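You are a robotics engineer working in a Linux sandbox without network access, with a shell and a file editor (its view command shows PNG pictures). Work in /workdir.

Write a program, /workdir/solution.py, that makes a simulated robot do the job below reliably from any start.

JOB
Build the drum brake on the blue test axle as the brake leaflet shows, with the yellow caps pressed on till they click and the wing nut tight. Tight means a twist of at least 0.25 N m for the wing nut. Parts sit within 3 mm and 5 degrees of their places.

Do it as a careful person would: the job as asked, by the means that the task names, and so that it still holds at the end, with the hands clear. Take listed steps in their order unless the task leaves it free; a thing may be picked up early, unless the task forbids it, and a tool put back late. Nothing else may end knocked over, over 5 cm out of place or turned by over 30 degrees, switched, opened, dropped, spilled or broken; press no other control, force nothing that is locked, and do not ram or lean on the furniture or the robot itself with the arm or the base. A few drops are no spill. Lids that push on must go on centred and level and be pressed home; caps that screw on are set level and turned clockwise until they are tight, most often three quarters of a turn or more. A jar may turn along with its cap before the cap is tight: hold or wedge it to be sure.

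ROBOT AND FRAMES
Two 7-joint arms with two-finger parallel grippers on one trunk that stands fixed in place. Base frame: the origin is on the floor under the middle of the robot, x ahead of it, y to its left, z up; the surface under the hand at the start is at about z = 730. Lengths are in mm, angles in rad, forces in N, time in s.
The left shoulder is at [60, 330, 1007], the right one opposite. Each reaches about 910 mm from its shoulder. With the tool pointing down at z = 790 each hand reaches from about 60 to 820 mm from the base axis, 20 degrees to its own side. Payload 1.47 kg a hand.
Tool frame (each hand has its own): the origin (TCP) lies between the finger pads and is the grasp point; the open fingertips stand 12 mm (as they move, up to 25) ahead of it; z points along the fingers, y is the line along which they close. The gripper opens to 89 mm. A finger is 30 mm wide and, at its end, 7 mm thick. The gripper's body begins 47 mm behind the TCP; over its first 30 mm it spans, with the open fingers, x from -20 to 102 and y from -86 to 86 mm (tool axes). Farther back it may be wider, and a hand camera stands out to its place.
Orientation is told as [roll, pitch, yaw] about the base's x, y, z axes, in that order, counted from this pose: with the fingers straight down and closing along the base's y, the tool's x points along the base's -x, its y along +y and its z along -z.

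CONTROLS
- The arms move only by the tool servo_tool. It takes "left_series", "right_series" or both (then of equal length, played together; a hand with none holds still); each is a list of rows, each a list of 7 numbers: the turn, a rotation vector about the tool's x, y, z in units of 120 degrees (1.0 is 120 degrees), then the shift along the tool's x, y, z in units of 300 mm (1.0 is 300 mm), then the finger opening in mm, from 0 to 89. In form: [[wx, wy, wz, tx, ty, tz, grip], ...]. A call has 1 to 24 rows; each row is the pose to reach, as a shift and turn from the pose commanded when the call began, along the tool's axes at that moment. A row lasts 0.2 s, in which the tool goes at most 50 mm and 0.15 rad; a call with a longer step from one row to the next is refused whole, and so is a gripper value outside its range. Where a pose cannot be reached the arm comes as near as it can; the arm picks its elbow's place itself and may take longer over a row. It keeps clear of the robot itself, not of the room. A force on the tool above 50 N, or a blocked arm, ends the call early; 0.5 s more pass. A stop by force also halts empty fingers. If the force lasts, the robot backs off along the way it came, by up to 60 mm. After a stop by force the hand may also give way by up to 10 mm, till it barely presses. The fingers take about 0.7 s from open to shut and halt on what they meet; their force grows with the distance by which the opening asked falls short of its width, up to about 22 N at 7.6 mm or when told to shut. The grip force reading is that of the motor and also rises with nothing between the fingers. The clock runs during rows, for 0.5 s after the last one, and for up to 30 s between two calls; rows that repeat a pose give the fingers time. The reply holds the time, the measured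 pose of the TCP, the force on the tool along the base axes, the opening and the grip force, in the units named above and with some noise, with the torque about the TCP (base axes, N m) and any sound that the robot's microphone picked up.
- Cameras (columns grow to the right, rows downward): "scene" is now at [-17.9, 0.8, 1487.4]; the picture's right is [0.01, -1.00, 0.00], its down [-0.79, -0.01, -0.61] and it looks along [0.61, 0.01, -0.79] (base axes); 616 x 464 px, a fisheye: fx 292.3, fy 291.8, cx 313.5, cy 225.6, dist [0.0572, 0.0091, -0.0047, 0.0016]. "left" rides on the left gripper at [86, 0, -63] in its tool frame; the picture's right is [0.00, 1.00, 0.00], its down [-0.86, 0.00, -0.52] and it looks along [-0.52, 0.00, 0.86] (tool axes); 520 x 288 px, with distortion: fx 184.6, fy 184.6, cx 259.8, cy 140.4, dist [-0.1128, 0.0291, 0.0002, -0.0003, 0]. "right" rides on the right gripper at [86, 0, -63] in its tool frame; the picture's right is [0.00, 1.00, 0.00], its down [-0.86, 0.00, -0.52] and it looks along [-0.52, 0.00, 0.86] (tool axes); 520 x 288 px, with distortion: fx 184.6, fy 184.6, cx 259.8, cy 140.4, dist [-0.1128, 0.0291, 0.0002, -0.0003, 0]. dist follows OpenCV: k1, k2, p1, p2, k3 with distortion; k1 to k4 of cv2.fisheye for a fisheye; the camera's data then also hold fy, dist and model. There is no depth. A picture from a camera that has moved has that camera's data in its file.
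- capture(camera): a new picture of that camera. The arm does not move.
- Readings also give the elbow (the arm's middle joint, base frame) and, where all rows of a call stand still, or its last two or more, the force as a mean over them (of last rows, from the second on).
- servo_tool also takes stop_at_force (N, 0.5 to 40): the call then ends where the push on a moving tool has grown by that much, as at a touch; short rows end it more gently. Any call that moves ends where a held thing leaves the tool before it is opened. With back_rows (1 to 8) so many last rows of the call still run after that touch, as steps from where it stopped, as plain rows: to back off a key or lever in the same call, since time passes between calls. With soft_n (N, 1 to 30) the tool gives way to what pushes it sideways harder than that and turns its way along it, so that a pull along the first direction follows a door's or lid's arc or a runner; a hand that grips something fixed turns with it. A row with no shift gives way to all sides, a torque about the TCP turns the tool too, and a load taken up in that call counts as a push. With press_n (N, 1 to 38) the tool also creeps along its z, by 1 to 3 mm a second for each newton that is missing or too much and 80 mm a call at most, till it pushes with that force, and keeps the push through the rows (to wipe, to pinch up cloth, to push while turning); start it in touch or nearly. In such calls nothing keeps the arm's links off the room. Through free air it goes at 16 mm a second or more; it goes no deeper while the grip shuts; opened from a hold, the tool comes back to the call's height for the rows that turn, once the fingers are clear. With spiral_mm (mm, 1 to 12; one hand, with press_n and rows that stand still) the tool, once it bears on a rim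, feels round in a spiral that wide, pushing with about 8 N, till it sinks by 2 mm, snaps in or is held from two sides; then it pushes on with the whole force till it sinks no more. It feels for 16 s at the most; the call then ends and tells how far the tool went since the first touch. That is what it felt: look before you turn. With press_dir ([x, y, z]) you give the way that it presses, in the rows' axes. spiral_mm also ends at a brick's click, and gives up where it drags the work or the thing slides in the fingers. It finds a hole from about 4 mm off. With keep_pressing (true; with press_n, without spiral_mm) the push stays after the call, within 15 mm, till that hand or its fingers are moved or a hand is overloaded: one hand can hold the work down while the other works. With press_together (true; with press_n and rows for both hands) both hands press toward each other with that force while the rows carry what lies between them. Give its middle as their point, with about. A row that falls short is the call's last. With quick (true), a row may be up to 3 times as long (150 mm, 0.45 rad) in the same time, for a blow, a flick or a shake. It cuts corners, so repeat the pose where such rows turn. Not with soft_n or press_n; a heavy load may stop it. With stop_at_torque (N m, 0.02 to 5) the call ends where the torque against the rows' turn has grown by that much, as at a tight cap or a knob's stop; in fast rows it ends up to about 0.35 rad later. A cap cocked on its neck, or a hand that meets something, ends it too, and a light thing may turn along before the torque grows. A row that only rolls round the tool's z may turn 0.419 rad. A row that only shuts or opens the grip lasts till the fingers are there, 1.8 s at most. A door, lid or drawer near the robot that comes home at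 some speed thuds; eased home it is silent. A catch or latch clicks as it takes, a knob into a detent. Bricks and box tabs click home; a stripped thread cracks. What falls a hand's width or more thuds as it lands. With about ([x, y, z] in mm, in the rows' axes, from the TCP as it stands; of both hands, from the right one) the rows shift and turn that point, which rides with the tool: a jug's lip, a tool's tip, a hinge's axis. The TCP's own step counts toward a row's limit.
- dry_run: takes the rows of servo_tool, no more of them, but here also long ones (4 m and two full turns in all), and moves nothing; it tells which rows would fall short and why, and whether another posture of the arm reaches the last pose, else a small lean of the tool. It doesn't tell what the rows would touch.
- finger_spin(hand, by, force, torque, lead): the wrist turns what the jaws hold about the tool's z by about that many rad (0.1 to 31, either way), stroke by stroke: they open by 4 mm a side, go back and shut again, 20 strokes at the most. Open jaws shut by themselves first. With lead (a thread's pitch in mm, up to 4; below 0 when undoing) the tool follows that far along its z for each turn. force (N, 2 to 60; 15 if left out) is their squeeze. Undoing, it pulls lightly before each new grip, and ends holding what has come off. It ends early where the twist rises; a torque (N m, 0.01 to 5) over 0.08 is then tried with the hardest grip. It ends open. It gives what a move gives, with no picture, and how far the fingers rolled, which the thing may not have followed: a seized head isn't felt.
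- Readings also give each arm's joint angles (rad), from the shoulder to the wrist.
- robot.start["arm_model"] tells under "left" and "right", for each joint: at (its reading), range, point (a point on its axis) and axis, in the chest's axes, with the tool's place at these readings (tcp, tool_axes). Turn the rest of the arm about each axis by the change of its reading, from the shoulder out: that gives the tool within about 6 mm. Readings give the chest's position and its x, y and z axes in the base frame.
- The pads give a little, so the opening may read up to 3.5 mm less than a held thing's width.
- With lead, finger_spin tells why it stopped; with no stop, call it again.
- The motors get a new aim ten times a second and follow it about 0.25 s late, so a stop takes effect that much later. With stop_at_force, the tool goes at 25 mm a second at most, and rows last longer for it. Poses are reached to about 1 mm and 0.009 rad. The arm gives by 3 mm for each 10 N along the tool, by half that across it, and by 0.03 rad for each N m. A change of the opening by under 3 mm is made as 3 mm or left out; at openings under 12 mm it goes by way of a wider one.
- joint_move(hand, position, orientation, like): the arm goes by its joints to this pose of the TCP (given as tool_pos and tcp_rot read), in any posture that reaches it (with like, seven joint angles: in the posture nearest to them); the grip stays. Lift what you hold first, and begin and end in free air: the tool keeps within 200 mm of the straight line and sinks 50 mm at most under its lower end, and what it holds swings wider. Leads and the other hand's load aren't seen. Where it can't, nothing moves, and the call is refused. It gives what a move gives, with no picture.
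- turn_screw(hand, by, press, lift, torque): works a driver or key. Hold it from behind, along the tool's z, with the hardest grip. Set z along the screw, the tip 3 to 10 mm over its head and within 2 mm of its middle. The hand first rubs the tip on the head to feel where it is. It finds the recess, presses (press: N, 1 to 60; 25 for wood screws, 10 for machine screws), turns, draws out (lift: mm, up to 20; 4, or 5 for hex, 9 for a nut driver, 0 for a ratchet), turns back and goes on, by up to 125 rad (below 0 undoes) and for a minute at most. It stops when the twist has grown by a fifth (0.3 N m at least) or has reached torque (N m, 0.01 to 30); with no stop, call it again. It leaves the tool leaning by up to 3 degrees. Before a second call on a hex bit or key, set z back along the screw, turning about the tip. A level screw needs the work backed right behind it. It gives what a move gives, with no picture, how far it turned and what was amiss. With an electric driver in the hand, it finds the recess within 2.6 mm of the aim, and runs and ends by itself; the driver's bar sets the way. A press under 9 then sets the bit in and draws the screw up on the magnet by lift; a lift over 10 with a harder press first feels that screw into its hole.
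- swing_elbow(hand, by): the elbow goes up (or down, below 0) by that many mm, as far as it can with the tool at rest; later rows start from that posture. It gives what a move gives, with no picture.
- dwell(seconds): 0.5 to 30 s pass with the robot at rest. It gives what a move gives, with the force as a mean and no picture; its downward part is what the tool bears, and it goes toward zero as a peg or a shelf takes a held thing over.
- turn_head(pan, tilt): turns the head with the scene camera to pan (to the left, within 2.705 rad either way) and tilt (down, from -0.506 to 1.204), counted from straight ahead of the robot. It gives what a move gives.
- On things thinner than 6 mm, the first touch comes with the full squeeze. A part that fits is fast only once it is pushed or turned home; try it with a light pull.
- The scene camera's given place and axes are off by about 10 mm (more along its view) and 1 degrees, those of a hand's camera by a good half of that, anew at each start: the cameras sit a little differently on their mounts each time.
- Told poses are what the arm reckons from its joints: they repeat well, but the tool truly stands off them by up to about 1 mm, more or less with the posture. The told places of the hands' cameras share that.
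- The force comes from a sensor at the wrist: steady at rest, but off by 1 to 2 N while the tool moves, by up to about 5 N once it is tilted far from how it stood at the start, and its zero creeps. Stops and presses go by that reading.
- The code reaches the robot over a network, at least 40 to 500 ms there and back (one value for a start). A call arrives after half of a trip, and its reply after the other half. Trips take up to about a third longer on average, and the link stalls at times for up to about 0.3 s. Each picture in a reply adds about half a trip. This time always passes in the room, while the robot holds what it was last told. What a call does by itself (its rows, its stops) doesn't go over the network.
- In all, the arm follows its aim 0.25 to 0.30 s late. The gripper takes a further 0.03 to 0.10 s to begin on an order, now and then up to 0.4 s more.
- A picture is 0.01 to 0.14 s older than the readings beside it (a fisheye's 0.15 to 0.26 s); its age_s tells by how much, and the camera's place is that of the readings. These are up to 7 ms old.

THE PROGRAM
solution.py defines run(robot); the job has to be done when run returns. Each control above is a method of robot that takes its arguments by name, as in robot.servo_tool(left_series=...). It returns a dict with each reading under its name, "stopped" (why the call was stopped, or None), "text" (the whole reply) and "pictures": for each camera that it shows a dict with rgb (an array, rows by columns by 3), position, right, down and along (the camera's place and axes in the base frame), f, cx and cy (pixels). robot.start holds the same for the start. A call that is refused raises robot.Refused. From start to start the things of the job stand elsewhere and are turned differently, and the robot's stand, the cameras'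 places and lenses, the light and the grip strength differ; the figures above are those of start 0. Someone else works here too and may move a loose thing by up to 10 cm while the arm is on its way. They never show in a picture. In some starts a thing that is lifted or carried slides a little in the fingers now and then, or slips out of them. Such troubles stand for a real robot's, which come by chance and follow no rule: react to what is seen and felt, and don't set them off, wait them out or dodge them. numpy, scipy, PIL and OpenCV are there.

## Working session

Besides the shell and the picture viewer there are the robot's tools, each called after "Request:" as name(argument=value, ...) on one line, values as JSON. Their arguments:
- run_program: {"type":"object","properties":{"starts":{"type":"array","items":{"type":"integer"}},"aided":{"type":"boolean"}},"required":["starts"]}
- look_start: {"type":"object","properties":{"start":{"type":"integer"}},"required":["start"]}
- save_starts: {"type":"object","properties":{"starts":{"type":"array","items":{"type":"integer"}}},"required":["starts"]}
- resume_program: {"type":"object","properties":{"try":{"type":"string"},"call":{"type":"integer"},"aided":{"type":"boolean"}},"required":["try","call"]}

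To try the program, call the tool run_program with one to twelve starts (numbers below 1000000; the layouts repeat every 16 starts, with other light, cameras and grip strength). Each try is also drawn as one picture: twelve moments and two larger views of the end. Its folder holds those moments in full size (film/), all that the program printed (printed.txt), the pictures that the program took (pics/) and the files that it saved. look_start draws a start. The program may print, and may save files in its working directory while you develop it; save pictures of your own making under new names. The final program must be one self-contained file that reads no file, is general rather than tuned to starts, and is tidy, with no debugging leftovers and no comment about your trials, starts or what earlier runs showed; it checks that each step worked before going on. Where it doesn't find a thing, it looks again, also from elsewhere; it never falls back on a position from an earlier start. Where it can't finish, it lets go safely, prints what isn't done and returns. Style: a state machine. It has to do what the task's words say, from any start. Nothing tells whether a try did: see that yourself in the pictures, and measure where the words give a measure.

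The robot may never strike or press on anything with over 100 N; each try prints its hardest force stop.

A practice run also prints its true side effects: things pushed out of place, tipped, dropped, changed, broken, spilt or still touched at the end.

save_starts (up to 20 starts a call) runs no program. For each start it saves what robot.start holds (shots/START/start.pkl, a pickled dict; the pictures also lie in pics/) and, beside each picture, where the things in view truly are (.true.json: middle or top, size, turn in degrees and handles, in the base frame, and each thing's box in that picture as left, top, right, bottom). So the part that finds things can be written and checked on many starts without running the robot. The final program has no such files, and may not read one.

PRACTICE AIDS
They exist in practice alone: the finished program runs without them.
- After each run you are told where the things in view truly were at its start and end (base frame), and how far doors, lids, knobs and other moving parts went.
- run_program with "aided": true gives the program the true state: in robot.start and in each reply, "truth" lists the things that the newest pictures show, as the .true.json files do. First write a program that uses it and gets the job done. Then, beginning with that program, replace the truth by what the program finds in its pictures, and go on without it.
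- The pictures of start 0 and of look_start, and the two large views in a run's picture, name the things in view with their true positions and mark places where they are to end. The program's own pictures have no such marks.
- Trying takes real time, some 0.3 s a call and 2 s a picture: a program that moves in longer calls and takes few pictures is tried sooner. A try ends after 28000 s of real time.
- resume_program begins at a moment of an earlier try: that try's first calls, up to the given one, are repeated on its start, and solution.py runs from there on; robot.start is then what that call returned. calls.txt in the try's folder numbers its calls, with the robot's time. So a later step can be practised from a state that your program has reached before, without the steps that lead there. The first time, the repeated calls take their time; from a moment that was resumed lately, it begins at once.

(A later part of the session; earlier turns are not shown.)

```bash
cd /workdir/dev && cat p70_job.py
```

```text
# ---------------------------------------------------------------------------
# The job, as a state machine: each state is a method that returns the next.
# ---------------------------------------------------------------------------

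class Part:
    def __init__(self, name):
        self.kind, self.shape = KINDS[name], SHAPES[name]
        self.name, self.T, self.fast = name, None, False

    @property
    def middle(self):
        return apply(self.T, self.shape.middle)


def swung(T, side, angle):
    """A shoe's pose after it has swung outward round its anchor pin."""
    return T @ pose(anchor(side)) @ pose(R=rz(side * angle)) @ pose(-anchor(side))


SHOES = {'leading shoe': 1, 'trailing shoe': -1}
PROBES = [np.zeros(3)] + [rz(2 * PI * k / n + r) @ [r, 0, 0] for r, n in ((0.7, 5), (1.4, 9), (2.1, 12)) for k in range(n)]


class Job:
    def __init__(self, robot):
        self.robot = robot
        self.hands = [Hand(robot, 'left'), Hand(robot, 'right')]
        self.hand = None
        self.parts = [Part(step.name) for step in STEPS]
        self.done, self.undone = [], 0
        self.axle = self.board = self.ground = None
        self.part = self.plan = self.seat = self.origin = None
        self.tries, self.failed = Counter(), []
        self.hints, self.stuck, self.crowding = [], set(), set()
        self.clearing = self.shaken = False

    def run(self):
        state = self.find_base
        while state:
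            try:
                state = state()
            except Dropped:
                state = self.lose
            except (Snag, self.robot.Refused) as snag:
                print(f'{state.__name__}: {snag}')
                state = self.recover if state not in (self.give_up, self.finish) else None

    def again(self, what, most):
        """Counts a try at something in this step; tells whether it is still allowed."""
        self.tries[what] += 1
        return self.tries[what] <= most

    # What is known of the room.

    @property
    def step(self):
        return STEPS[len(self.done)]

    def fitted(self, name):
        return next((part for part in self.done if part.name == name), None)

    def loose(self):
        return [part for part in self.parts if part not in self.done and part.T is not None]

    def missing(self):
        return [part for part in self.parts if part.T is None]

    def from_axle(self, point):
        return float(np.linalg.norm(point[:2] - self.axle[:2, 3]))

    def things(self, *without):
        known = [(SHAPES['base'], self.axle), (SHAPES['board'], self.board)]
        known += [(part.shape, part.T) for part in self.parts if part not in without]
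        return [(shape, T) for shape, T in known if T is not None]

    def obstacles(self, *without):
        points = [apply(T, shape.points) for shape, T in self.things(*without)]
        return np.vstack(points + [self.ground.clutter if self.ground else np.zeros((0, 3))])

    def measure_axle(self, views):
        T = fit(SHAPES['base'], self.axle, views, [1.5, 1.5, 0.5, 1e-4, 1e-4, 0.004], self.things()[1:])
        for part in self.done:
            part.T = T @ inv(self.axle) @ part.T
        self.axle = T

    def seat_of(self, step):
        if step.carrier == 'axle':
            return self.axle @ pose(step.seat)
        if step.carrier == 'plate':
            return self.fitted('plate').T @ pose(np.subtract(step.seat, STEPS[0].seat))
        ends = [apply(self.fitted(name).T, (34 * side, step.seat[1], 15)) for name, side in SHOES.items()]
        return pose(np.mean(ends, 0), rz(heading(ends[0] - ends[1])))

    def is_seated(self, part, step, skew_limit=rad(6)):
        """Whether a part lies where a step wants it, as nearly as pictures can tell."""
        if part.name != step.name or part.name in ('cap', 'nut') and not part.fast:
            return False
        seat = self.seat_of(step)
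        if part.name == 'nut':
            seat = pose(seat[:3, 3], rz(heading(part.T[:, 0])))
        height = np.clip((apply(seat, part.shape.middle) - part.middle)[2], -1.5, 1.5)
        skew = min(np.linalg.norm(turn_vector((seat[:3, :3] @ twin).T @ part.T[:3, :3])) for twin in part.kind.twins)
        limit = 5.2 if part.name in SHOES else 4.5 if part.fast else 3.2
        return part.kind.apart(shifted(part.T, height * UP), seat) < limit and (part.name != 'cam' or skew < skew_limit)

    def under_plate(self, points):
        """Which points lie within the outline of the fitted plate, with a little to spare."""
        xy = apply(inv(self.axle), points)[:, :2]
        return (np.linalg.norm(xy, axis=1) < 72) | (np.linalg.norm(xy - TORQUE_PIN[:2], axis=1) < 16)

    def in_the_way(self, part):
        """Whether a loose part lies on the brake, or where the plate is to go, without being due there."""
        points = apply(part.T, part.shape.points)
        if self.done:
            points = points[points[:, 2] > TABLE + 34]
        return self.under_plate(points).any() and (self.clearing or part.name != self.step.name) or part in self.crowding

    def free_spots(self, part, near):
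        """A few places on the table with room for a part and the fingers, each with a cost."""
        ground, taken = self.ground, np.zeros(self.ground.clear.shape, bool)
        cells = np.rint((self.obstacles(part)[:, :2] - ground.low) / ground.CELL).astype(int)
        taken[tuple(np.clip(cells, 0, np.array(taken.shape) - 1).T)] = True
        room = np.minimum(ndimage.distance_transform_edt(~taken) * ground.CELL, ground.clear - 25) - part.shape.radius
        to_axle = np.linalg.norm(ground.xy - self.axle[:2, 3], axis=2)
        reach = np.min([np.linalg.norm(ground.xy - hand.shoulder[:2], axis=2) for hand in self.hands], 0)
        costs = (0.003 * (to_axle + np.linalg.norm(ground.xy - near[:2], axis=2)) + 0.05 * np.maximum(0, 38 - room)
                 + 0.02 * np.maximum(0, reach - 620) + 0.02 * np.maximum(0, 290 - ground.xy[..., 0]))
        costs[(room < 8) | (to_axle < 100 + part.shape.radius)] = np.inf
        spots = []
        while len(spots) < 5 and np.isfinite(costs.min()):
            xy = ground.xy.reshape(-1, 2)[costs.argmin()]
            spots.append((costs.min(), np.r_[xy, TABLE]))
            costs[np.linalg.norm(ground.xy - xy, axis=2) < 90] = np.inf
        return spots

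    # Looking.

    def park(self, hand):
        astray = np.linalg.norm(hand.at[:3, 3] - hand.home[:3, 3]) > 20 and not hand.reach(hand.home, self.obstacles())
        if astray:
            hand.move(hand.clear_of(shifted(hand.aim, UP * max(0, hand.home[2, 3] - hand.aim[2, 3])), self.obstacles(), 20))
            hand.move(pose(hand.home[:3, 3], hand.aim[:3, :3]))
        if astray or hand.flipped or abs(hand.joints[2]) > 0.8:
            hand.relax()

    def use(self, hand):
        for other in self.hands:
            if other is not hand or hand.flipped:
                self.park(other)
        self.hand = hand
        return hand

    def hand_near(self, point):
        return self.use(min(self.hands, key=lambda hand: max(480, np.linalg.norm(point[:2] - hand.shoulder[:2]))
                            - 40 * (hand is self.hand)))

    def look_round(self, target, distance, count=3, slant=0.42):
        """Pictures of a point from several sides."""
        hand, obstacles, pictures = self.hand_near(target), self.obstacles(), []
        hand.opening = WIDE
        if hand.twisted:
            self.park(hand)
        first = yaw_of(hand.aim[:3, :3]) + 0.5 * self.tries['look']
        sides = sorted((first + 2 * PI * k / count for k in range(count)),
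                       key=lambda side: (side - heading(target - hand.shoulder)) % (2 * PI))
        for side in sides if hand.present_turn() < PI else sides[::-1]:
            stances = [(abs(off) + 1.5 * abs(lean - slant) + 0.5 * abs(STEEP + way * lean), side + off + PI * (way > 0), STEEP + way * lean)
                       for off in np.radians(np.arange(-90, 91, 15)) for lean in np.arange(0.1, 0.95, 0.16) for way in (-1, 1)]
            pictures.append(hand.view(target, distance, obstacles, stances) or hand.view(target, distance + 50, obstacles, stances))
        return list(filter(None, pictures))

    def look_down(self, hand, targets):
        stances = [(abs(lean) * 5 + 0.7 * abs(math.sin(yaw)), yaw, STEEP + lean)
                   for yaw in np.radians(np.arange(0, 360, 15)) for lean in (-0.42, -0.21, 0, 0.21, 0.42, 0.63)]
        self.use(hand).opening = WIDE
        return list(filter(None, (hand.view(target, 250, self.obstacles(), stances) for target in targets)))

    def look_over_table(self, hand):
        shift = (0, 45, -45)[self.tries['survey'] % 3]
        grid = [(x, y) for x, row in ((-160, (70, 210, 340)), (0, (340, 210, 70)), (170, (70, 210, 340))) for y in row]
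        grid.append((270, 330))
        return self.look_down(hand, [np.r_[self.axle[:2, 3] + [x - abs(shift) / 2, hand.sign * (y + shift) - 15], TABLE + 10]
                                     for x, y in grid])

    def recognise(self, pictures, low, high):
        """Checks the parts in a stretch of the table and finds missing ones; gives the places that want a closer look."""
        for part in self.loose():
            views = best_views(pictures, part.middle, 4)
            if len(views) > 1 and (low < part.middle[:2]).all() and (part.middle[:2] < high).all():
                others = self.things(part)
                T = fit(part.shape, part.T, views, [2, 2, 1, 0.01, 0.01, 0.05], others)
                if edge_match(part.shape, T, views, others)[0] < 0.4:
                    part.T = None
        doubts = []
        for smallest in (60, 0, 0):
            missing = [part for part in self.missing() if part.shape.radius > smallest]
            if not missing:
                continue
            finder, finds, before = Finder(pictures, self.things(), self.ground), [], len(missing)
            for cloud, family in finder.clouds(low, high):
                finds += finder.explain(cloud, [kind for kind in KINDS.values() if kind.tone in family
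                                                and any(part.kind is kind for part in missing)])[:1]
            for find in sorted(finds, key=lambda find: -find.score):
                part = next((part for part in missing if part.kind is find.kind), None)
                if part and find.convincing:
                    part.T = find.T
                    missing.remove(part)
            doubts = [apply(find.T, find.kind.shape.middle) for find in sorted(finds, key=lambda find: -find.match)
                      if find.match > 0.25 and not any(part.T is find.T for part in self.parts)]
            if len(missing) == before and not smallest:
                break
        return doubts[:5]

    def search_axle(self):
        """Looks for missing parts among those on the axle, where their colour may not give them away."""
        middle = self.axle[:3, 3] + 50 * UP
        views = self.look_round(middle, 170, 4, 0.3)
        self.measure_axle(views)
        for part in self.missing():
            find = Finder(views, self.things(), self.ground).search(part.kind, middle - [80, 80, 50], middle + 80, part.kind.rests)
            print('check axle search', part.name, find and (find.score, find.match, find.T[:3, 3]))
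            if find and find.convincing:
                part.T = find.T

    # The states.

    def find_base(self):
        if not self.again('base', 4):
            return self.give_up
        for hand in self.hands:
            self.park(hand)
        self.robot.turn_head(pan=(-0.35, 0, 0.35)[self.tries['base'] % 3], tilt=0.9)
        patches = blue_patches(Picture(self.robot.capture(camera='scene')['pictures']['scene']))
        if not patches:
            return self.find_base
        self.axle = patches[0][0]
        return self.survey

    def survey(self):
        """Calibrates both cameras on the base, then maps the table and finds the parts."""
        pictures = []
        for hand in self.hands:
            self.use(hand)
            target, views = self.axle[:3, 3] + 35 * UP, []
            for wrist, pitch, distance in ((40, -15, 200), (90, 5, 170), (135, 30, 190), (180, 10, 165),
                                           (250, -10, 190), (310, 15, 170))[::hand.sign]:
                stances = [(abs(tip) / 10 + abs(off) / 15, heading(target - hand.shoulder) + rad(wrist + off), rad(pitch + tip))
                           for tip in range(-40, 41, 10) for off in range(-30, 31, 15)]
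                views += filter(None, [hand.view(target, distance, self.obstacles(), stances)])
            axle = calibrate(hand, views, self.axle[:3, 3]) if views else None
            if axle is None:
                return self.find_base
            self.axle = axle
            views += self.look_over_table(hand)
            self.axle = fit(SHAPES['base'], axle, best_views(views, axle[:3, 3], 12), LEVEL * [3, 3, 1, 1, 1, 0.03],
                            reaches=(3, 2, 2, 1.5, 1.2, 1.2), calibrate=hand)
            pictures += views
        self.ground = Ground(pictures, self.axle)
        self.board = find_board(self.ground, pictures, self.things())
        self.hints = self.recognise(pictures, self.axle[:2, 3] - [310, 500], self.axle[:2, 3] + [370, 450])
        self.tries.clear()
        return self.choose

    def choose(self):
        """Picks what to do next: clear the way, look for what is missing, or fit the part that is due."""
        if len(self.done) == len(STEPS):
            return self.finish
        if not self.again('choose', 40):
            return self.give_up
        strays = [part for part in self.loose() if self.in_the_way(part)]
        self.clearing &= bool(strays)
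        if self.hints and self.missing() and not self.clearing:
            return self.search
        if self.shaken and not self.clearing:
            return self.audit
        if strays:
            self.part = max(set(strays) - self.stuck, key=lambda part: part.middle[2], default=None)
            return self.inspect if self.part else self.take_back
        if self.step.name == 'spring' and not self.fitted('spring') and not self.tries['shoes']:
            return self.close_shoes
        self.part = min((part for part in self.loose() if part.name == self.step.name),
                        key=lambda part: self.from_axle(part.middle), default=None)
        return self.inspect if self.part else self.search

    def search(self):
        """Looks for missing parts at the likely places, then over the whole table, then under the drum."""
        self.tries['look'] += 1
        if self.hints:
            near = np.r_[self.hints[0][:2], TABLE + 20]
            self.hints = [hint for hint in self.hints if np.linalg.norm(hint[:2] - near[:2]) > 60]
            self.recognise(self.look_round(near, 225, 4, 0.3), near[:2] - 135, near[:2] + 135)
            if self.missing() and self.from_axle(near) < 140:
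                self.search_axle()
            return self.choose
        if not self.again('survey', 3):
< truncated lines 298-448 >
...e = self.things(part), 1e-4 if abs(part.T[2, 2]) > 0.9999 else 0.03
        T = fit(part.shape, part.T, views, [2, 2, 0.15, give, give, 0.04], others,
                (4, 3, 2, 1.5, 1.2, 1.2))
        if edge_match(part.shape, T, views, others)[0] < 0.4 or part.kind.apart(T, part.T) > 6:
            return self.choose
        part.T = self.origin = T
        tool, hand.opening = T @ plan.grasp.tool, plan.opening
        hand.go(hand.clear_of(tool, self.obstacles(), 15), self.obstacles())
        hand.settle(hand.aim, within=1.5)
        if hand.lower(tool[2, 3] + 6, 4.5, 6):
            raise Snag('the fingers met something')
        hand.settle(shifted(tool, 6 * UP))
        skim = rise(tool, finger_boxes(plan.opening), self.obstacles(part)) > -2 and part.name in ('link', 'washer')
        if hand.lower(tool[2, 3] - 1.5 * skim, 1.5, 4) and hand.at[2, 3] > tool[2, 3] + 1.2:
            raise Snag('the fingers met something')
        grasp = inv(hand.at) @ T
        hand.grip(plan.grasp.width)
        if not -3.8 < hand.width - plan.grasp.width < 2.5:
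            raise Snag(f'the fingers stopped at {hand.width} mm')
        if part.name in ('cam', 'link', *SHOES):
            grasp = pose(apply(grasp, plan.grasp.centre), plan.grasp.tool[:3, :3].T) @ pose(-plan.grasp.centre)
        hand.load, hand.load_width = part, hand.width
        hand.grasp = shifted(grasp, [0, -apply(grasp, plan.grasp.centre)[1], 0])
        part.T, part.fast = None, False
        self.stuck.clear()
        self.crowding.discard(part)
        if part.name == 'nut' and self.from_axle(T[:3, 3]) < 3 and T[2, 3] < TABLE + AXLE_TOP - 4 and plan.goal is None:
            return self.fasten
        return self.extract

    def extract(self):
        """Gently lifts a part off the brake, or draws it out from under the plate."""
        hand, part = self.hand, self.hand.load
        points = apply(self.origin, part.shape.points)
        if self.under_plate(points).any():
            out = unit((points.mean(0) - self.axle[:3, 3]) * [1, 1, 0])
            low = points[points[:, 2] < TABLE + 29] if self.done else points[:0]
            way = next(way for way in range(0, 400, 4) if not self.under_plate(low + way * out).any())
            if way:
                hand.move_by(2 * UP)
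                hand.move_by(way * out + 2 * UP, 4.0, stop_at_force=12)
            if hand.move(hand.clear_of(hand.aim, self.obstacles(), 3), 4.0, stop_at_force=14):
                raise Snag('the part is caught')
            self.shaken |= points[:, 2].max() > TABLE + 34
        return self.insert if self.plan.goal is None else self.set_down

    def way_round(self, goal):
        """Corners of a way that keeps a small part from passing over the open brake more than it must."""
        hand, centre = self.hand, self.axle[:2, 3]
        if len(self.done) < 4 or hand.load.shape.radius > 30:
            return []
        radius = 82 + hand.load.shape.radius
        ends = apply(hand.at @ hand.grasp, hand.load.shape.middle)[:2] - centre, goal[:2] - centre
        first, last = map(heading, ends)
        spans = np.linalg.norm(ends, axis=1)
        if spans.max() < radius:
            return []
        if spans[0] < 12:
            first = last = self.way_in(last)
        if spans[1] < 12:
            last = self.way_in(first)
        sweep, tangents = wrap(last - first), np.arccos(radius / np.maximum(spans, radius))
        angles = [first] * int(spans[0] < radius) + [first + np.sign(sweep) * a for a in np.arange(tangents[0], abs(sweep) - tangents[1], 0.4)]
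        return [centre + radius * rz(a)[:2, 0] for a in angles + [last] * int(spans[1] < radius)]

    def way_in(self, bearing):
        """The bearing nearest to this one on which to pass between the rim and the axle: along a spoke, once the drum is on."""
        drum = self.fitted('drum')
        return bearing + wrap(heading(drum.T[:, 1]) - bearing, rad(72)) if drum else bearing

    def carry(self, T):
        """Brings the held part to above a pose; gives the tool's pose for it."""
        hand, obstacles = self.hand, self.obstacles()
        hand.go(hand.clear_of(T @ inv(hand.grasp), obstacles, 9), obstacles, self.way_round(apply(T, hand.load.shape.middle)))
        self.review_grasp()
        return T @ inv(hand.grasp)

    def review_grasp(self):
        """Looks whether the held part has slid or turned in the fingers, and takes that into account."""
        hand = self.hand
        kind, views, others = hand.load.kind, [hand.look()], self.things()
        held = hand.at @ hand.grasp
        frame = pose(apply(held, self.plan.grasp.centre), hand.at[:3, :3])
        spin = 0.1 if kind.name in ('plate', 'drum', *SHOES) else 0.01
        down = -hand.at[2, :3] * [1, 0, 1]
        moves = [np.r_[slide * down, 0, pitch, 0] for slide, pitch in ((0, 0), (4, 0), (8, 0), (0, 0.2), (0, -0.2))]
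        moves += [np.r_[0, 0, 0, 0, 0, a] for a in (-0.3, -0.15, 0.15, 0.3) if kind.name in ('plate', 'drum')]
        spread = np.r_[0.3 + 2 * np.abs(down), 0.01, 0.1, spin]
        fits = [fit(kind.shape, start @ inv(frame) @ held, views, spread, others, (4, 3, 2, 1.5, 1.2, 1.2), start)
                for move in moves for start in [frame @ twist(move)]]
        matches = np.array([edge_match(kind.shape, T, views, others) for T in fits])
        best = (matches[:, 0] * matches[:, 1] / (matches[:, 1] + 20) + 0.08 * (np.arange(len(fits)) == 0)).argmax()
        change = untwist(inv(frame) @ fits[best] @ inv(held) @ frame)
        print('check held', kind.name, np.round(edge_match(kind.shape, held, views, others), 2), best, matches[:, 0], change.round(3))
        change[:3] = down * (change[:3] @ down)
        if np.linalg.norm(change[:3]) < 2.2 and abs(change[4]) * kind.shape.radius < 2.2 or matches[best].prod() < 40:
            change[:5] = 0
        hand.grasp = inv(hand.at) @ frame @ twist(change) @ inv(frame) @ held

    def let_go(self, opening):
        hand, part = self.hand, self.hand.load
        part.T, hand.load = hand.at @ hand.grasp, None
        hand.set_fingers(opening)
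        hand.move_by(-hand.aim[:3, 2] * (40 if lean(hand.aim) > 0.5 else 4), 4.0)
        hand.move(hand.clear_of(hand.aim, self.obstacles(), 15), 20.0)

    def put(self, goal, fall, opening):
        hand = self.hand
        tool = self.carry(goal)
        hand.settle(pose([*tool[:2, 3], hand.aim[2, 3]], tool[:3, :3]), within=1.5)
        if hand.lower(tool[2, 3] + fall + 4, 4.0, 5) or hand.lower(tool[2, 3] + fall - 2.5, 1.0, 3.5):
            hand.move_by(0.6 * UP)
        self.let_go(opening)

    def set_down(self):
        self.put(self.plan.goal, self.plan.fall, self.plan.release)
        return self.inspect if self.part.name == self.step.name and not self.clearing else self.choose

    def insert(self):
        hand, step, plan, part = self.hand, self.step, self.plan, self.part
        seat, side = self.seat @ plan.twin, SHOES.get(part.name)
        entry = self.carry(swung(seat, side, 0.025) if side else seat)
        tool = seat @ inv(hand.grasp)
        if step.catches:
            self.thread(entry, step.catches[0])
        else:
            hand.settle(shifted(tool, (plan.fall + 4) * UP))
            hand.settle(shifted(tool, (plan.fall + 0.3) * UP), within=0.45)
        for catch in step.catches[1:]:
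            self.slide(tool[2, 3] + catch + 2.5, 4.0)
            self.slide(tool[2, 3] + catch - 4, 1.0)
        if side:
            hand.move(hand.aim @ inv(entry) @ tool, 1.0, rest=1)
        if part.name == 'nut':
            return self.fasten
        if part.name == 'cap':
            return self.press
        if step.catches:
            self.slide(tool[2, 3] + plan.fall + 2.5, 4.0)
            if hand.lower(tool[2, 3] + (plan.fall if plan.fall > 0.5 else -1.5), 1.0, 5):
                hand.move_by(0.7 * UP)
        self.let_go(plan.release)
        part.T = seat
        return self.tamp if part.name == 'spring' else self.inspect

    def tamp(self):
        """Pushes the spring down its posts with the fingertips."""
        hand, middle = self.hand, self.part.middle
        hand.opening = 36.0
        tool = pose(middle + 7 * unit((self.axle[:3, 3] - middle) * [1, 1, 0]) + (4.7 + fingertip(36)) * UP, hand.aim[:3, :3])
        hand.settle(shifted(tool, 14 * UP), within=1.2)
        for force in (4, 10):
            if not hand.lower(tool[2, 3] - 2, 1.3, force) or hand.at[2, 3] < tool[2, 3] + 2:
                break
        print('check tamp', hand.at[2, 3] - tool[2, 3], hand.push)
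        hand.move(hand.clear_of(hand.aim, self.obstacles(), 15), 15.0)
        return self.inspect

    def thread(self, tool, catch):
        """Gets the held part onto its pin, feeling round for it if it lands on top."""
        hand, top = self.hand, tool[2, 3] + catch
        if hand.aim[2, 3] > top + 20:
            hand.move(pose([*tool[:2, 3], hand.aim[2, 3]], tool[:3, :3]))
            if hand.lower(top + 4, 4.5, 6):
                raise Snag('the part met something')
        for offset in PROBES if self.part.name in SHOES else PROBES[:3]:
            hand.settle(shifted(tool, offset + (catch + 2.5) * UP))
            if hand.lower(top - 4.5, 0.9, 3.5) and hand.at[2, 3] > top - 2 and self.part.name not in SHOES:
                hand.bear_down(8, 3, spiral_mm=4)
            if hand.at[2, 3] < top - 2:
                return
            hand.move_by(3 * UP)
        raise Snag('the part does not go on')

    def slide(self, z, step):
        """Lowers the part along its pin, giving way to what pushes it sideways."""
        hand = self.hand
        for _ in range(4):
            if not hand.lower(z, step, 7) or hand.at[2, 3] < z + 0.7:
                return
            hand.move_by(2 * UP + np.clip(0.2 * hand.push * [1, 1, 0], -0.8, 0.8))
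        raise Snag('the part sticks')

    def press(self):
        """Presses the cap on till it clicks, or holds against a light pull."""
        hand, part = self.hand, self.part
        hand.heard, centred = '', hand.at
        for force in (16, 22, 28):
            hand.bear_down(force, 12)
            if hand.heard:
                break
        hand.move(pose([*centred[:2, 3], hand.at[2, 3] + 1.5], centred[:3, :3]), rest=1)
        part.fast = bool(hand.heard) or hand.move_by(5 * UP, 0.7, stop_at_force=3)
        self.let_go(self.plan.release)
        part.T, part.fast = self.seat, part.fast or bool(hand.heard)
        return self.inspect

    def fasten(self):
        """Runs the wing nut down in half turns till it is tight."""
        hand, part = self.hand, self.part
        start, lowest = hand.at, (self.seat @ self.plan.twin @ inv(hand.grasp))[2, 3]
        part.T, hand.load = start @ hand.grasp, None

        def at(angle, turned):
            return shifted(start @ pose(R=rz(angle)), UP * max(lowest - start[2, 3], -PITCH * turned / (2 * PI)))

        def advance(to, step, **options):
            way = np.linspace(0, to - angle, math.ceil((to - angle) / step) + 1)[1:]
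            stopped = hand.play([at(angle + a, turned + a) for a in way] + [at(to, turned + to - angle)], **options)
            moved = wrap(heading((inv(at(angle, turned)) @ hand.aim)[:, 0]) - PI / 2) + PI / 2
            return stopped, angle + moved, turned + moved

        angle = turned = 0.0
        while not part.fast and turned < 2 * PI * (THREAD / PITCH + 4):
            if angle > PI - 0.05:
                hand.set_fingers(60)
                hand.play([at(angle - PI * k / 9, turned) for k in range(1, 10)])
                angle -= PI
                hand.settle(at(angle, turned))
                hand.grip(23)
                if not 18 < hand.width < 30:
                    raise Snag('the nut is not between the fingers')
            stiff, angle, turned = advance(PI, rad(15), stop_at_torque=0.13)
            for _ in range(13 * stiff):
                before = hand.wrench[2]
                _, angle, turned = advance(angle + rad(5), rad(2.6))
                part.fast = min(before + 0.15, hand.wrench[2]) > 0.45
                if part.fast:
                    print(f'wing nut tightened to {hand.wrench[2]:.2f} N m')
                    break
        part.T = hand.at @ pose(R=rz(-rad(27))) @ hand.grasp
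        hand.set_fingers(60)
        hand.move(hand.clear_of(hand.aim, self.obstacles(), 20), 20.0)
        return self.inspect

    def check(self):
        """Books a part that was seen to sit in its place, and goes on to the next step."""
        part = self.part
        print(f'check {part.name}', untwist(inv(self.seat_of(self.step)) @ part.T).round(2))
        part.T = self.seat_of(self.step)
        self.done.append(part)
        print(f'{part.name} fitted')
        self.tries.clear()
        self.failed.clear()
        for hand in self.hands:
            hand.refused.clear()
        return self.choose

    def lose(self):
        hand = self.hand
        print(f'the {hand.load.name} slipped out')
        self.hints.insert(0, hand.at[:3, 3])
        self.shaken |= self.from_axle(hand.at[:3, 3]) < 160
        hand.load = None
        hand.move_by(UP * max(10, TABLE + 150 - hand.aim[2, 3]), 20.0)
        return self.search

    def recover(self):
        """Backs off after a snag, and puts down what the hand holds."""
        hand = self.hand
        if not self.again('snag', 12) or self.ground is None:
            return self.give_up
        self.failed += filter(None, [self.plan])
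        self.shaken |= self.from_axle(hand.at[:3, 3]) < 100 and hand.at[2, 3] < TABLE + 130
        if hand.load:
            hand.move(hand.clear_of(hand.aim, self.obstacles(), 9), 8.0)
            self.put(self.resting_place(), 0, self.plan.opening)
        else:
            hand.set_fingers(min(WIDE, max(hand.opening, hand.width + 8)))
            hand.move(hand.clear_of(shifted(hand.aim, 10 * UP), self.obstacles(), 15), 15.0)
        self.park(hand)
        return self.choose

    def resting_place(self):
        """Where to put the held part down, lying the way it lay before."""
        hand, part = self.hand, self.hand.load
        boxes, obstacles = grown(hand.boxes(), 4), self.obstacles()
        for _, spot in self.free_spots(part, hand.at[:3, 3]):
            for yaw in (0, 0.8, -0.8, 1.6, -1.6, PI):
                R = rz(yaw) @ self.origin[:3, :3]
                goal = pose(spot + part.kind.depth(R) * UP - R @ part.shape.middle, R)
                tool = goal @ inv(hand.grasp)
                if hand.slack(tool) > 10 and rise(tool, boxes, obstacles, TABLE - 99) <= 0:
                    return goal
        return self.origin

    def give_up(self):
        print('not done:', ', '.join(step.name for step in STEPS[len(self.done):]))
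        if self.hand and self.hand.load:
            self.hand.lower(TABLE + 20, 4.0, 4)
            self.let_go(self.plan.opening)
        return self.finish

    def finish(self):
        for hand in self.hands:
            self.park(hand)


def run(robot):
    Job(robot).run()
```

```bash
cd /workdir/dev && sed -n 296,450p p70_job.py
```

```text
            return self.choose
        if not self.again('survey', 3):
            return self.give_up
        if self.tries['survey'] == 2 and self.fitted('drum') and self.undo_to('drum'):
            self.clearing, self.hints = True, [self.axle[:3, 3]]
            return self.choose
        pictures = self.look_round(self.axle[:3, 3] + 40 * UP, 180, 4)
        for hand in sorted(self.hands, key=lambda hand: hand is not self.hand):
            pictures += self.look_over_table(hand)
        self.board = find_board(self.ground, pictures, self.things()[:1])
        self.hints = self.recognise(pictures, self.axle[:2, 3] - [310, 500], self.axle[:2, 3] + [370, 450])
        self.hints.append(self.axle[:3, 3])
        return self.choose

    def undo_to(self, name):
        """Strikes the last part of this name and all later ones off the list; tells whether they can come off."""
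        first = max(number for number, part in enumerate(self.done) if part.name == name)
        self.undone += 1
        if self.undone > 12 or any(part.fast for part in self.done[first:]):
            return False
        print('taking back:', ', '.join(part.name for part in self.done[first:]))
        del self.done[first:]
        self.tries.clear()
        return True

    def take_back(self):
        """Makes room round a part that the fingers cannot get at, by taking off the one fitted last."""
        if not self.done or not self.undo_to(self.done[-1].name):
            return self.give_up
        self.clearing = True
        return self.choose

    def audit(self):
        """After a knock, makes sure that the parts inside the open brake still sit as they should."""
        self.shaken = False
        if len(self.done) < 2 or self.fitted('cap'):
            return self.choose
        views = self.look_round(self.axle[:3, 3] + 50 * UP, 150, 4)
        self.measure_axle(views)
        for step, part in list(zip(STEPS, self.done))[1:]:
            kept = part.T
            if part.name in SHOES:
                self.measure_shoe(part, views, 45)
            else:
                match, length = edge_match(part.shape, kept, views, self.things(part))
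                find = Finder(views, self.things(part), self.ground).near(part.kind, kept)
                print('check audit', part.name, match, length, find.match)
                if match > 0.45 or length < 60:
                    continue
                part.T = find.T
            if not self.is_seated(part, step, rad(14)):
                if part.name == 'spring' and self.done[-1] is not part:
                    self.undo_to('spring')
                return self.choose if part not in self.done or self.undo_to(part.name) else self.give_up
        return self.choose

    def inspect(self):
        """Makes sure from close by how the part lies."""
        part = self.part
        views = self.look_round(part.middle, 125 + part.shape.radius)
        if views and self.from_axle(part.middle) < 70:
            self.measure_axle(views)
        find = Finder(views, self.things(part), self.ground).near(part.kind, part.T) if views else None
        if not find or not find.convincing:
            self.hints.insert(0, part.middle)
            part.T = None
            return self.search
        part.T = find.T
        return self.check if self.is_seated(part, self.step) and not self.clearing else self.decide

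    def decide(self):
        part, hands = self.part, [(hand, 0.25 * (hand is not self.hand)) for hand in self.hands]
        if not self.again('decide', 30):
            return self.give_up
        part.T = grounded(part.shape, part.T, self.things(part))
        planner = Planner(part, hands, self.obstacles(part), self.failed)
        self.plan = None
        if part.name == self.step.name and not self.in_the_way(part):
            self.plan = planner.to_seat(self.step, self.seat_of(self.step))
            if self.plan:
                return self.measure_seat
        self.plan = planner.to_table(self.free_spots(part, part.middle))
        return self.pick if self.plan else self.make_room

    def make_room(self):
        """For a part that cannot be gripped: looks again, then has what stands near it taken away."""
        part = self.part
        self.tries['look'] += 1
        for hand in self.hands:
            hand.refused.clear()
        if self.again((part, 'no grasp'), 1):
            return self.inspect
        points = apply(part.T, part.shape.points[::5])
        gaps = {other: np.linalg.norm(points[:, None] - apply(other.T, other.shape.points[::5]), axis=2).min()
                for other in set(self.loose()) - self.stuck - {part}}
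        self.crowding.discard(part)
        if gaps and min(gaps.values()) < 45 and self.again('crowding', 4):
            self.crowding.add(min(gaps, key=gaps.get))
        elif self.under_plate(points).any():
            self.stuck.add(part)
            self.crowding.add(part)
        elif not self.again('hopeless', 2):
            return self.give_up
        return self.choose

    def measure_seat(self):
        hand, plan, step = self.use(self.plan.hand), self.plan, self.step
        hand.opening = WIDE
        seat = self.seat_of(step)
        work = shifted(seat @ plan.twin @ plan.grasp.tool, plan.fall * UP)
        target = apply(self.axle, np.array(step.seat) * [0.5, 0.6, 0] + [0, 0, 55])
        views = hand.sight(work, target, 165, self.obstacles())
        self.measure_axle(views)
        if step.carrier != 'axle':
            plate = self.fitted('plate')
            plate.T = fit(plate.shape, plate.T, views, [0.2, 0.2, 0.02, 1e-4, 1e-4, 0.005], self.things(plate), (2, 1.5, 1.2))
        if step.carrier == 'shoes':
            for name in SHOES:
                self.measure_shoe(self.fitted(name), views)
        self.seat = self.seat_of(step)
        return self.pick

    def measure_shoe(self, shoe, views, most=7):
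        """Finds how far a fitted shoe stands swung out, up to so many degrees."""
        side, others = SHOES[shoe.name], self.things(shoe)
        home = self.fitted('plate').T @ pose(5 * UP)
        T = max((swung(home, side, angle) for angle in np.radians(np.arange(-1.5, most, 0.75))),
                key=lambda T: edge_match(shoe.shape, T, views, others)[0])
        shoe.T = fit(shoe.shape, T, views, [0.1, 0.1, 0.02, 1e-4, 1e-4, 0.01], others, (1.5, 1.2, 1.2), T @ pose(anchor(side)))

    def close_shoes(self):
        """Pinches the toes of the shoes against the cam, so that their posts stand as far apart as a spring's eyes."""
        plate = self.fitted('plate')
        tools = [plate.T @ pose([0, -54, 14 + fingertip(76)], rz(yaw) @ DOWN) for yaw in (PI / 2, -PI / 2)]
        hand, tool = max(((hand, tool) for hand in self.hands for tool in tools),
                         key=lambda choice: min(40, choice[0].slack(choice[1])) + 10 * (choice[0] is self.hand))
        self.use(hand).opening = WIDE
        hand.go(hand.clear_of(tool, self.obstacles(), 15), self.obstacles())
        hand.settle(hand.aim)
        self.tries['shoes'] += 1
        if hand.lower(tool[2, 3], 4.5, 6):
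            raise Snag('the fingers met something')
        hand.set_fingers(75.2)
        print('check pinch', hand.width, hand.push)
        hand.set_fingers(WIDE)
        hand.move(hand.clear_of(hand.aim, self.obstacles(), 15), 20.0)
        return self.choose

    def pick(self):
        hand, part, plan = self.use(self.plan.hand), self.part, self.plan
        hand.opening = WIDE
        views = hand.sight(part.T @ plan.grasp.tool, part.middle, 125 + 0.6 * part.shape.radius, self.obstacles())
        others, give = self.things(part), 1e-4 if abs(part.T[2, 2]) > 0.9999 else 0.03
        T = fit(part.shape, part.T, views, [2, 2, 0.15, give, give, 0.04], others,
                (4, 3, 2, 1.5, 1.2, 1.2))
```

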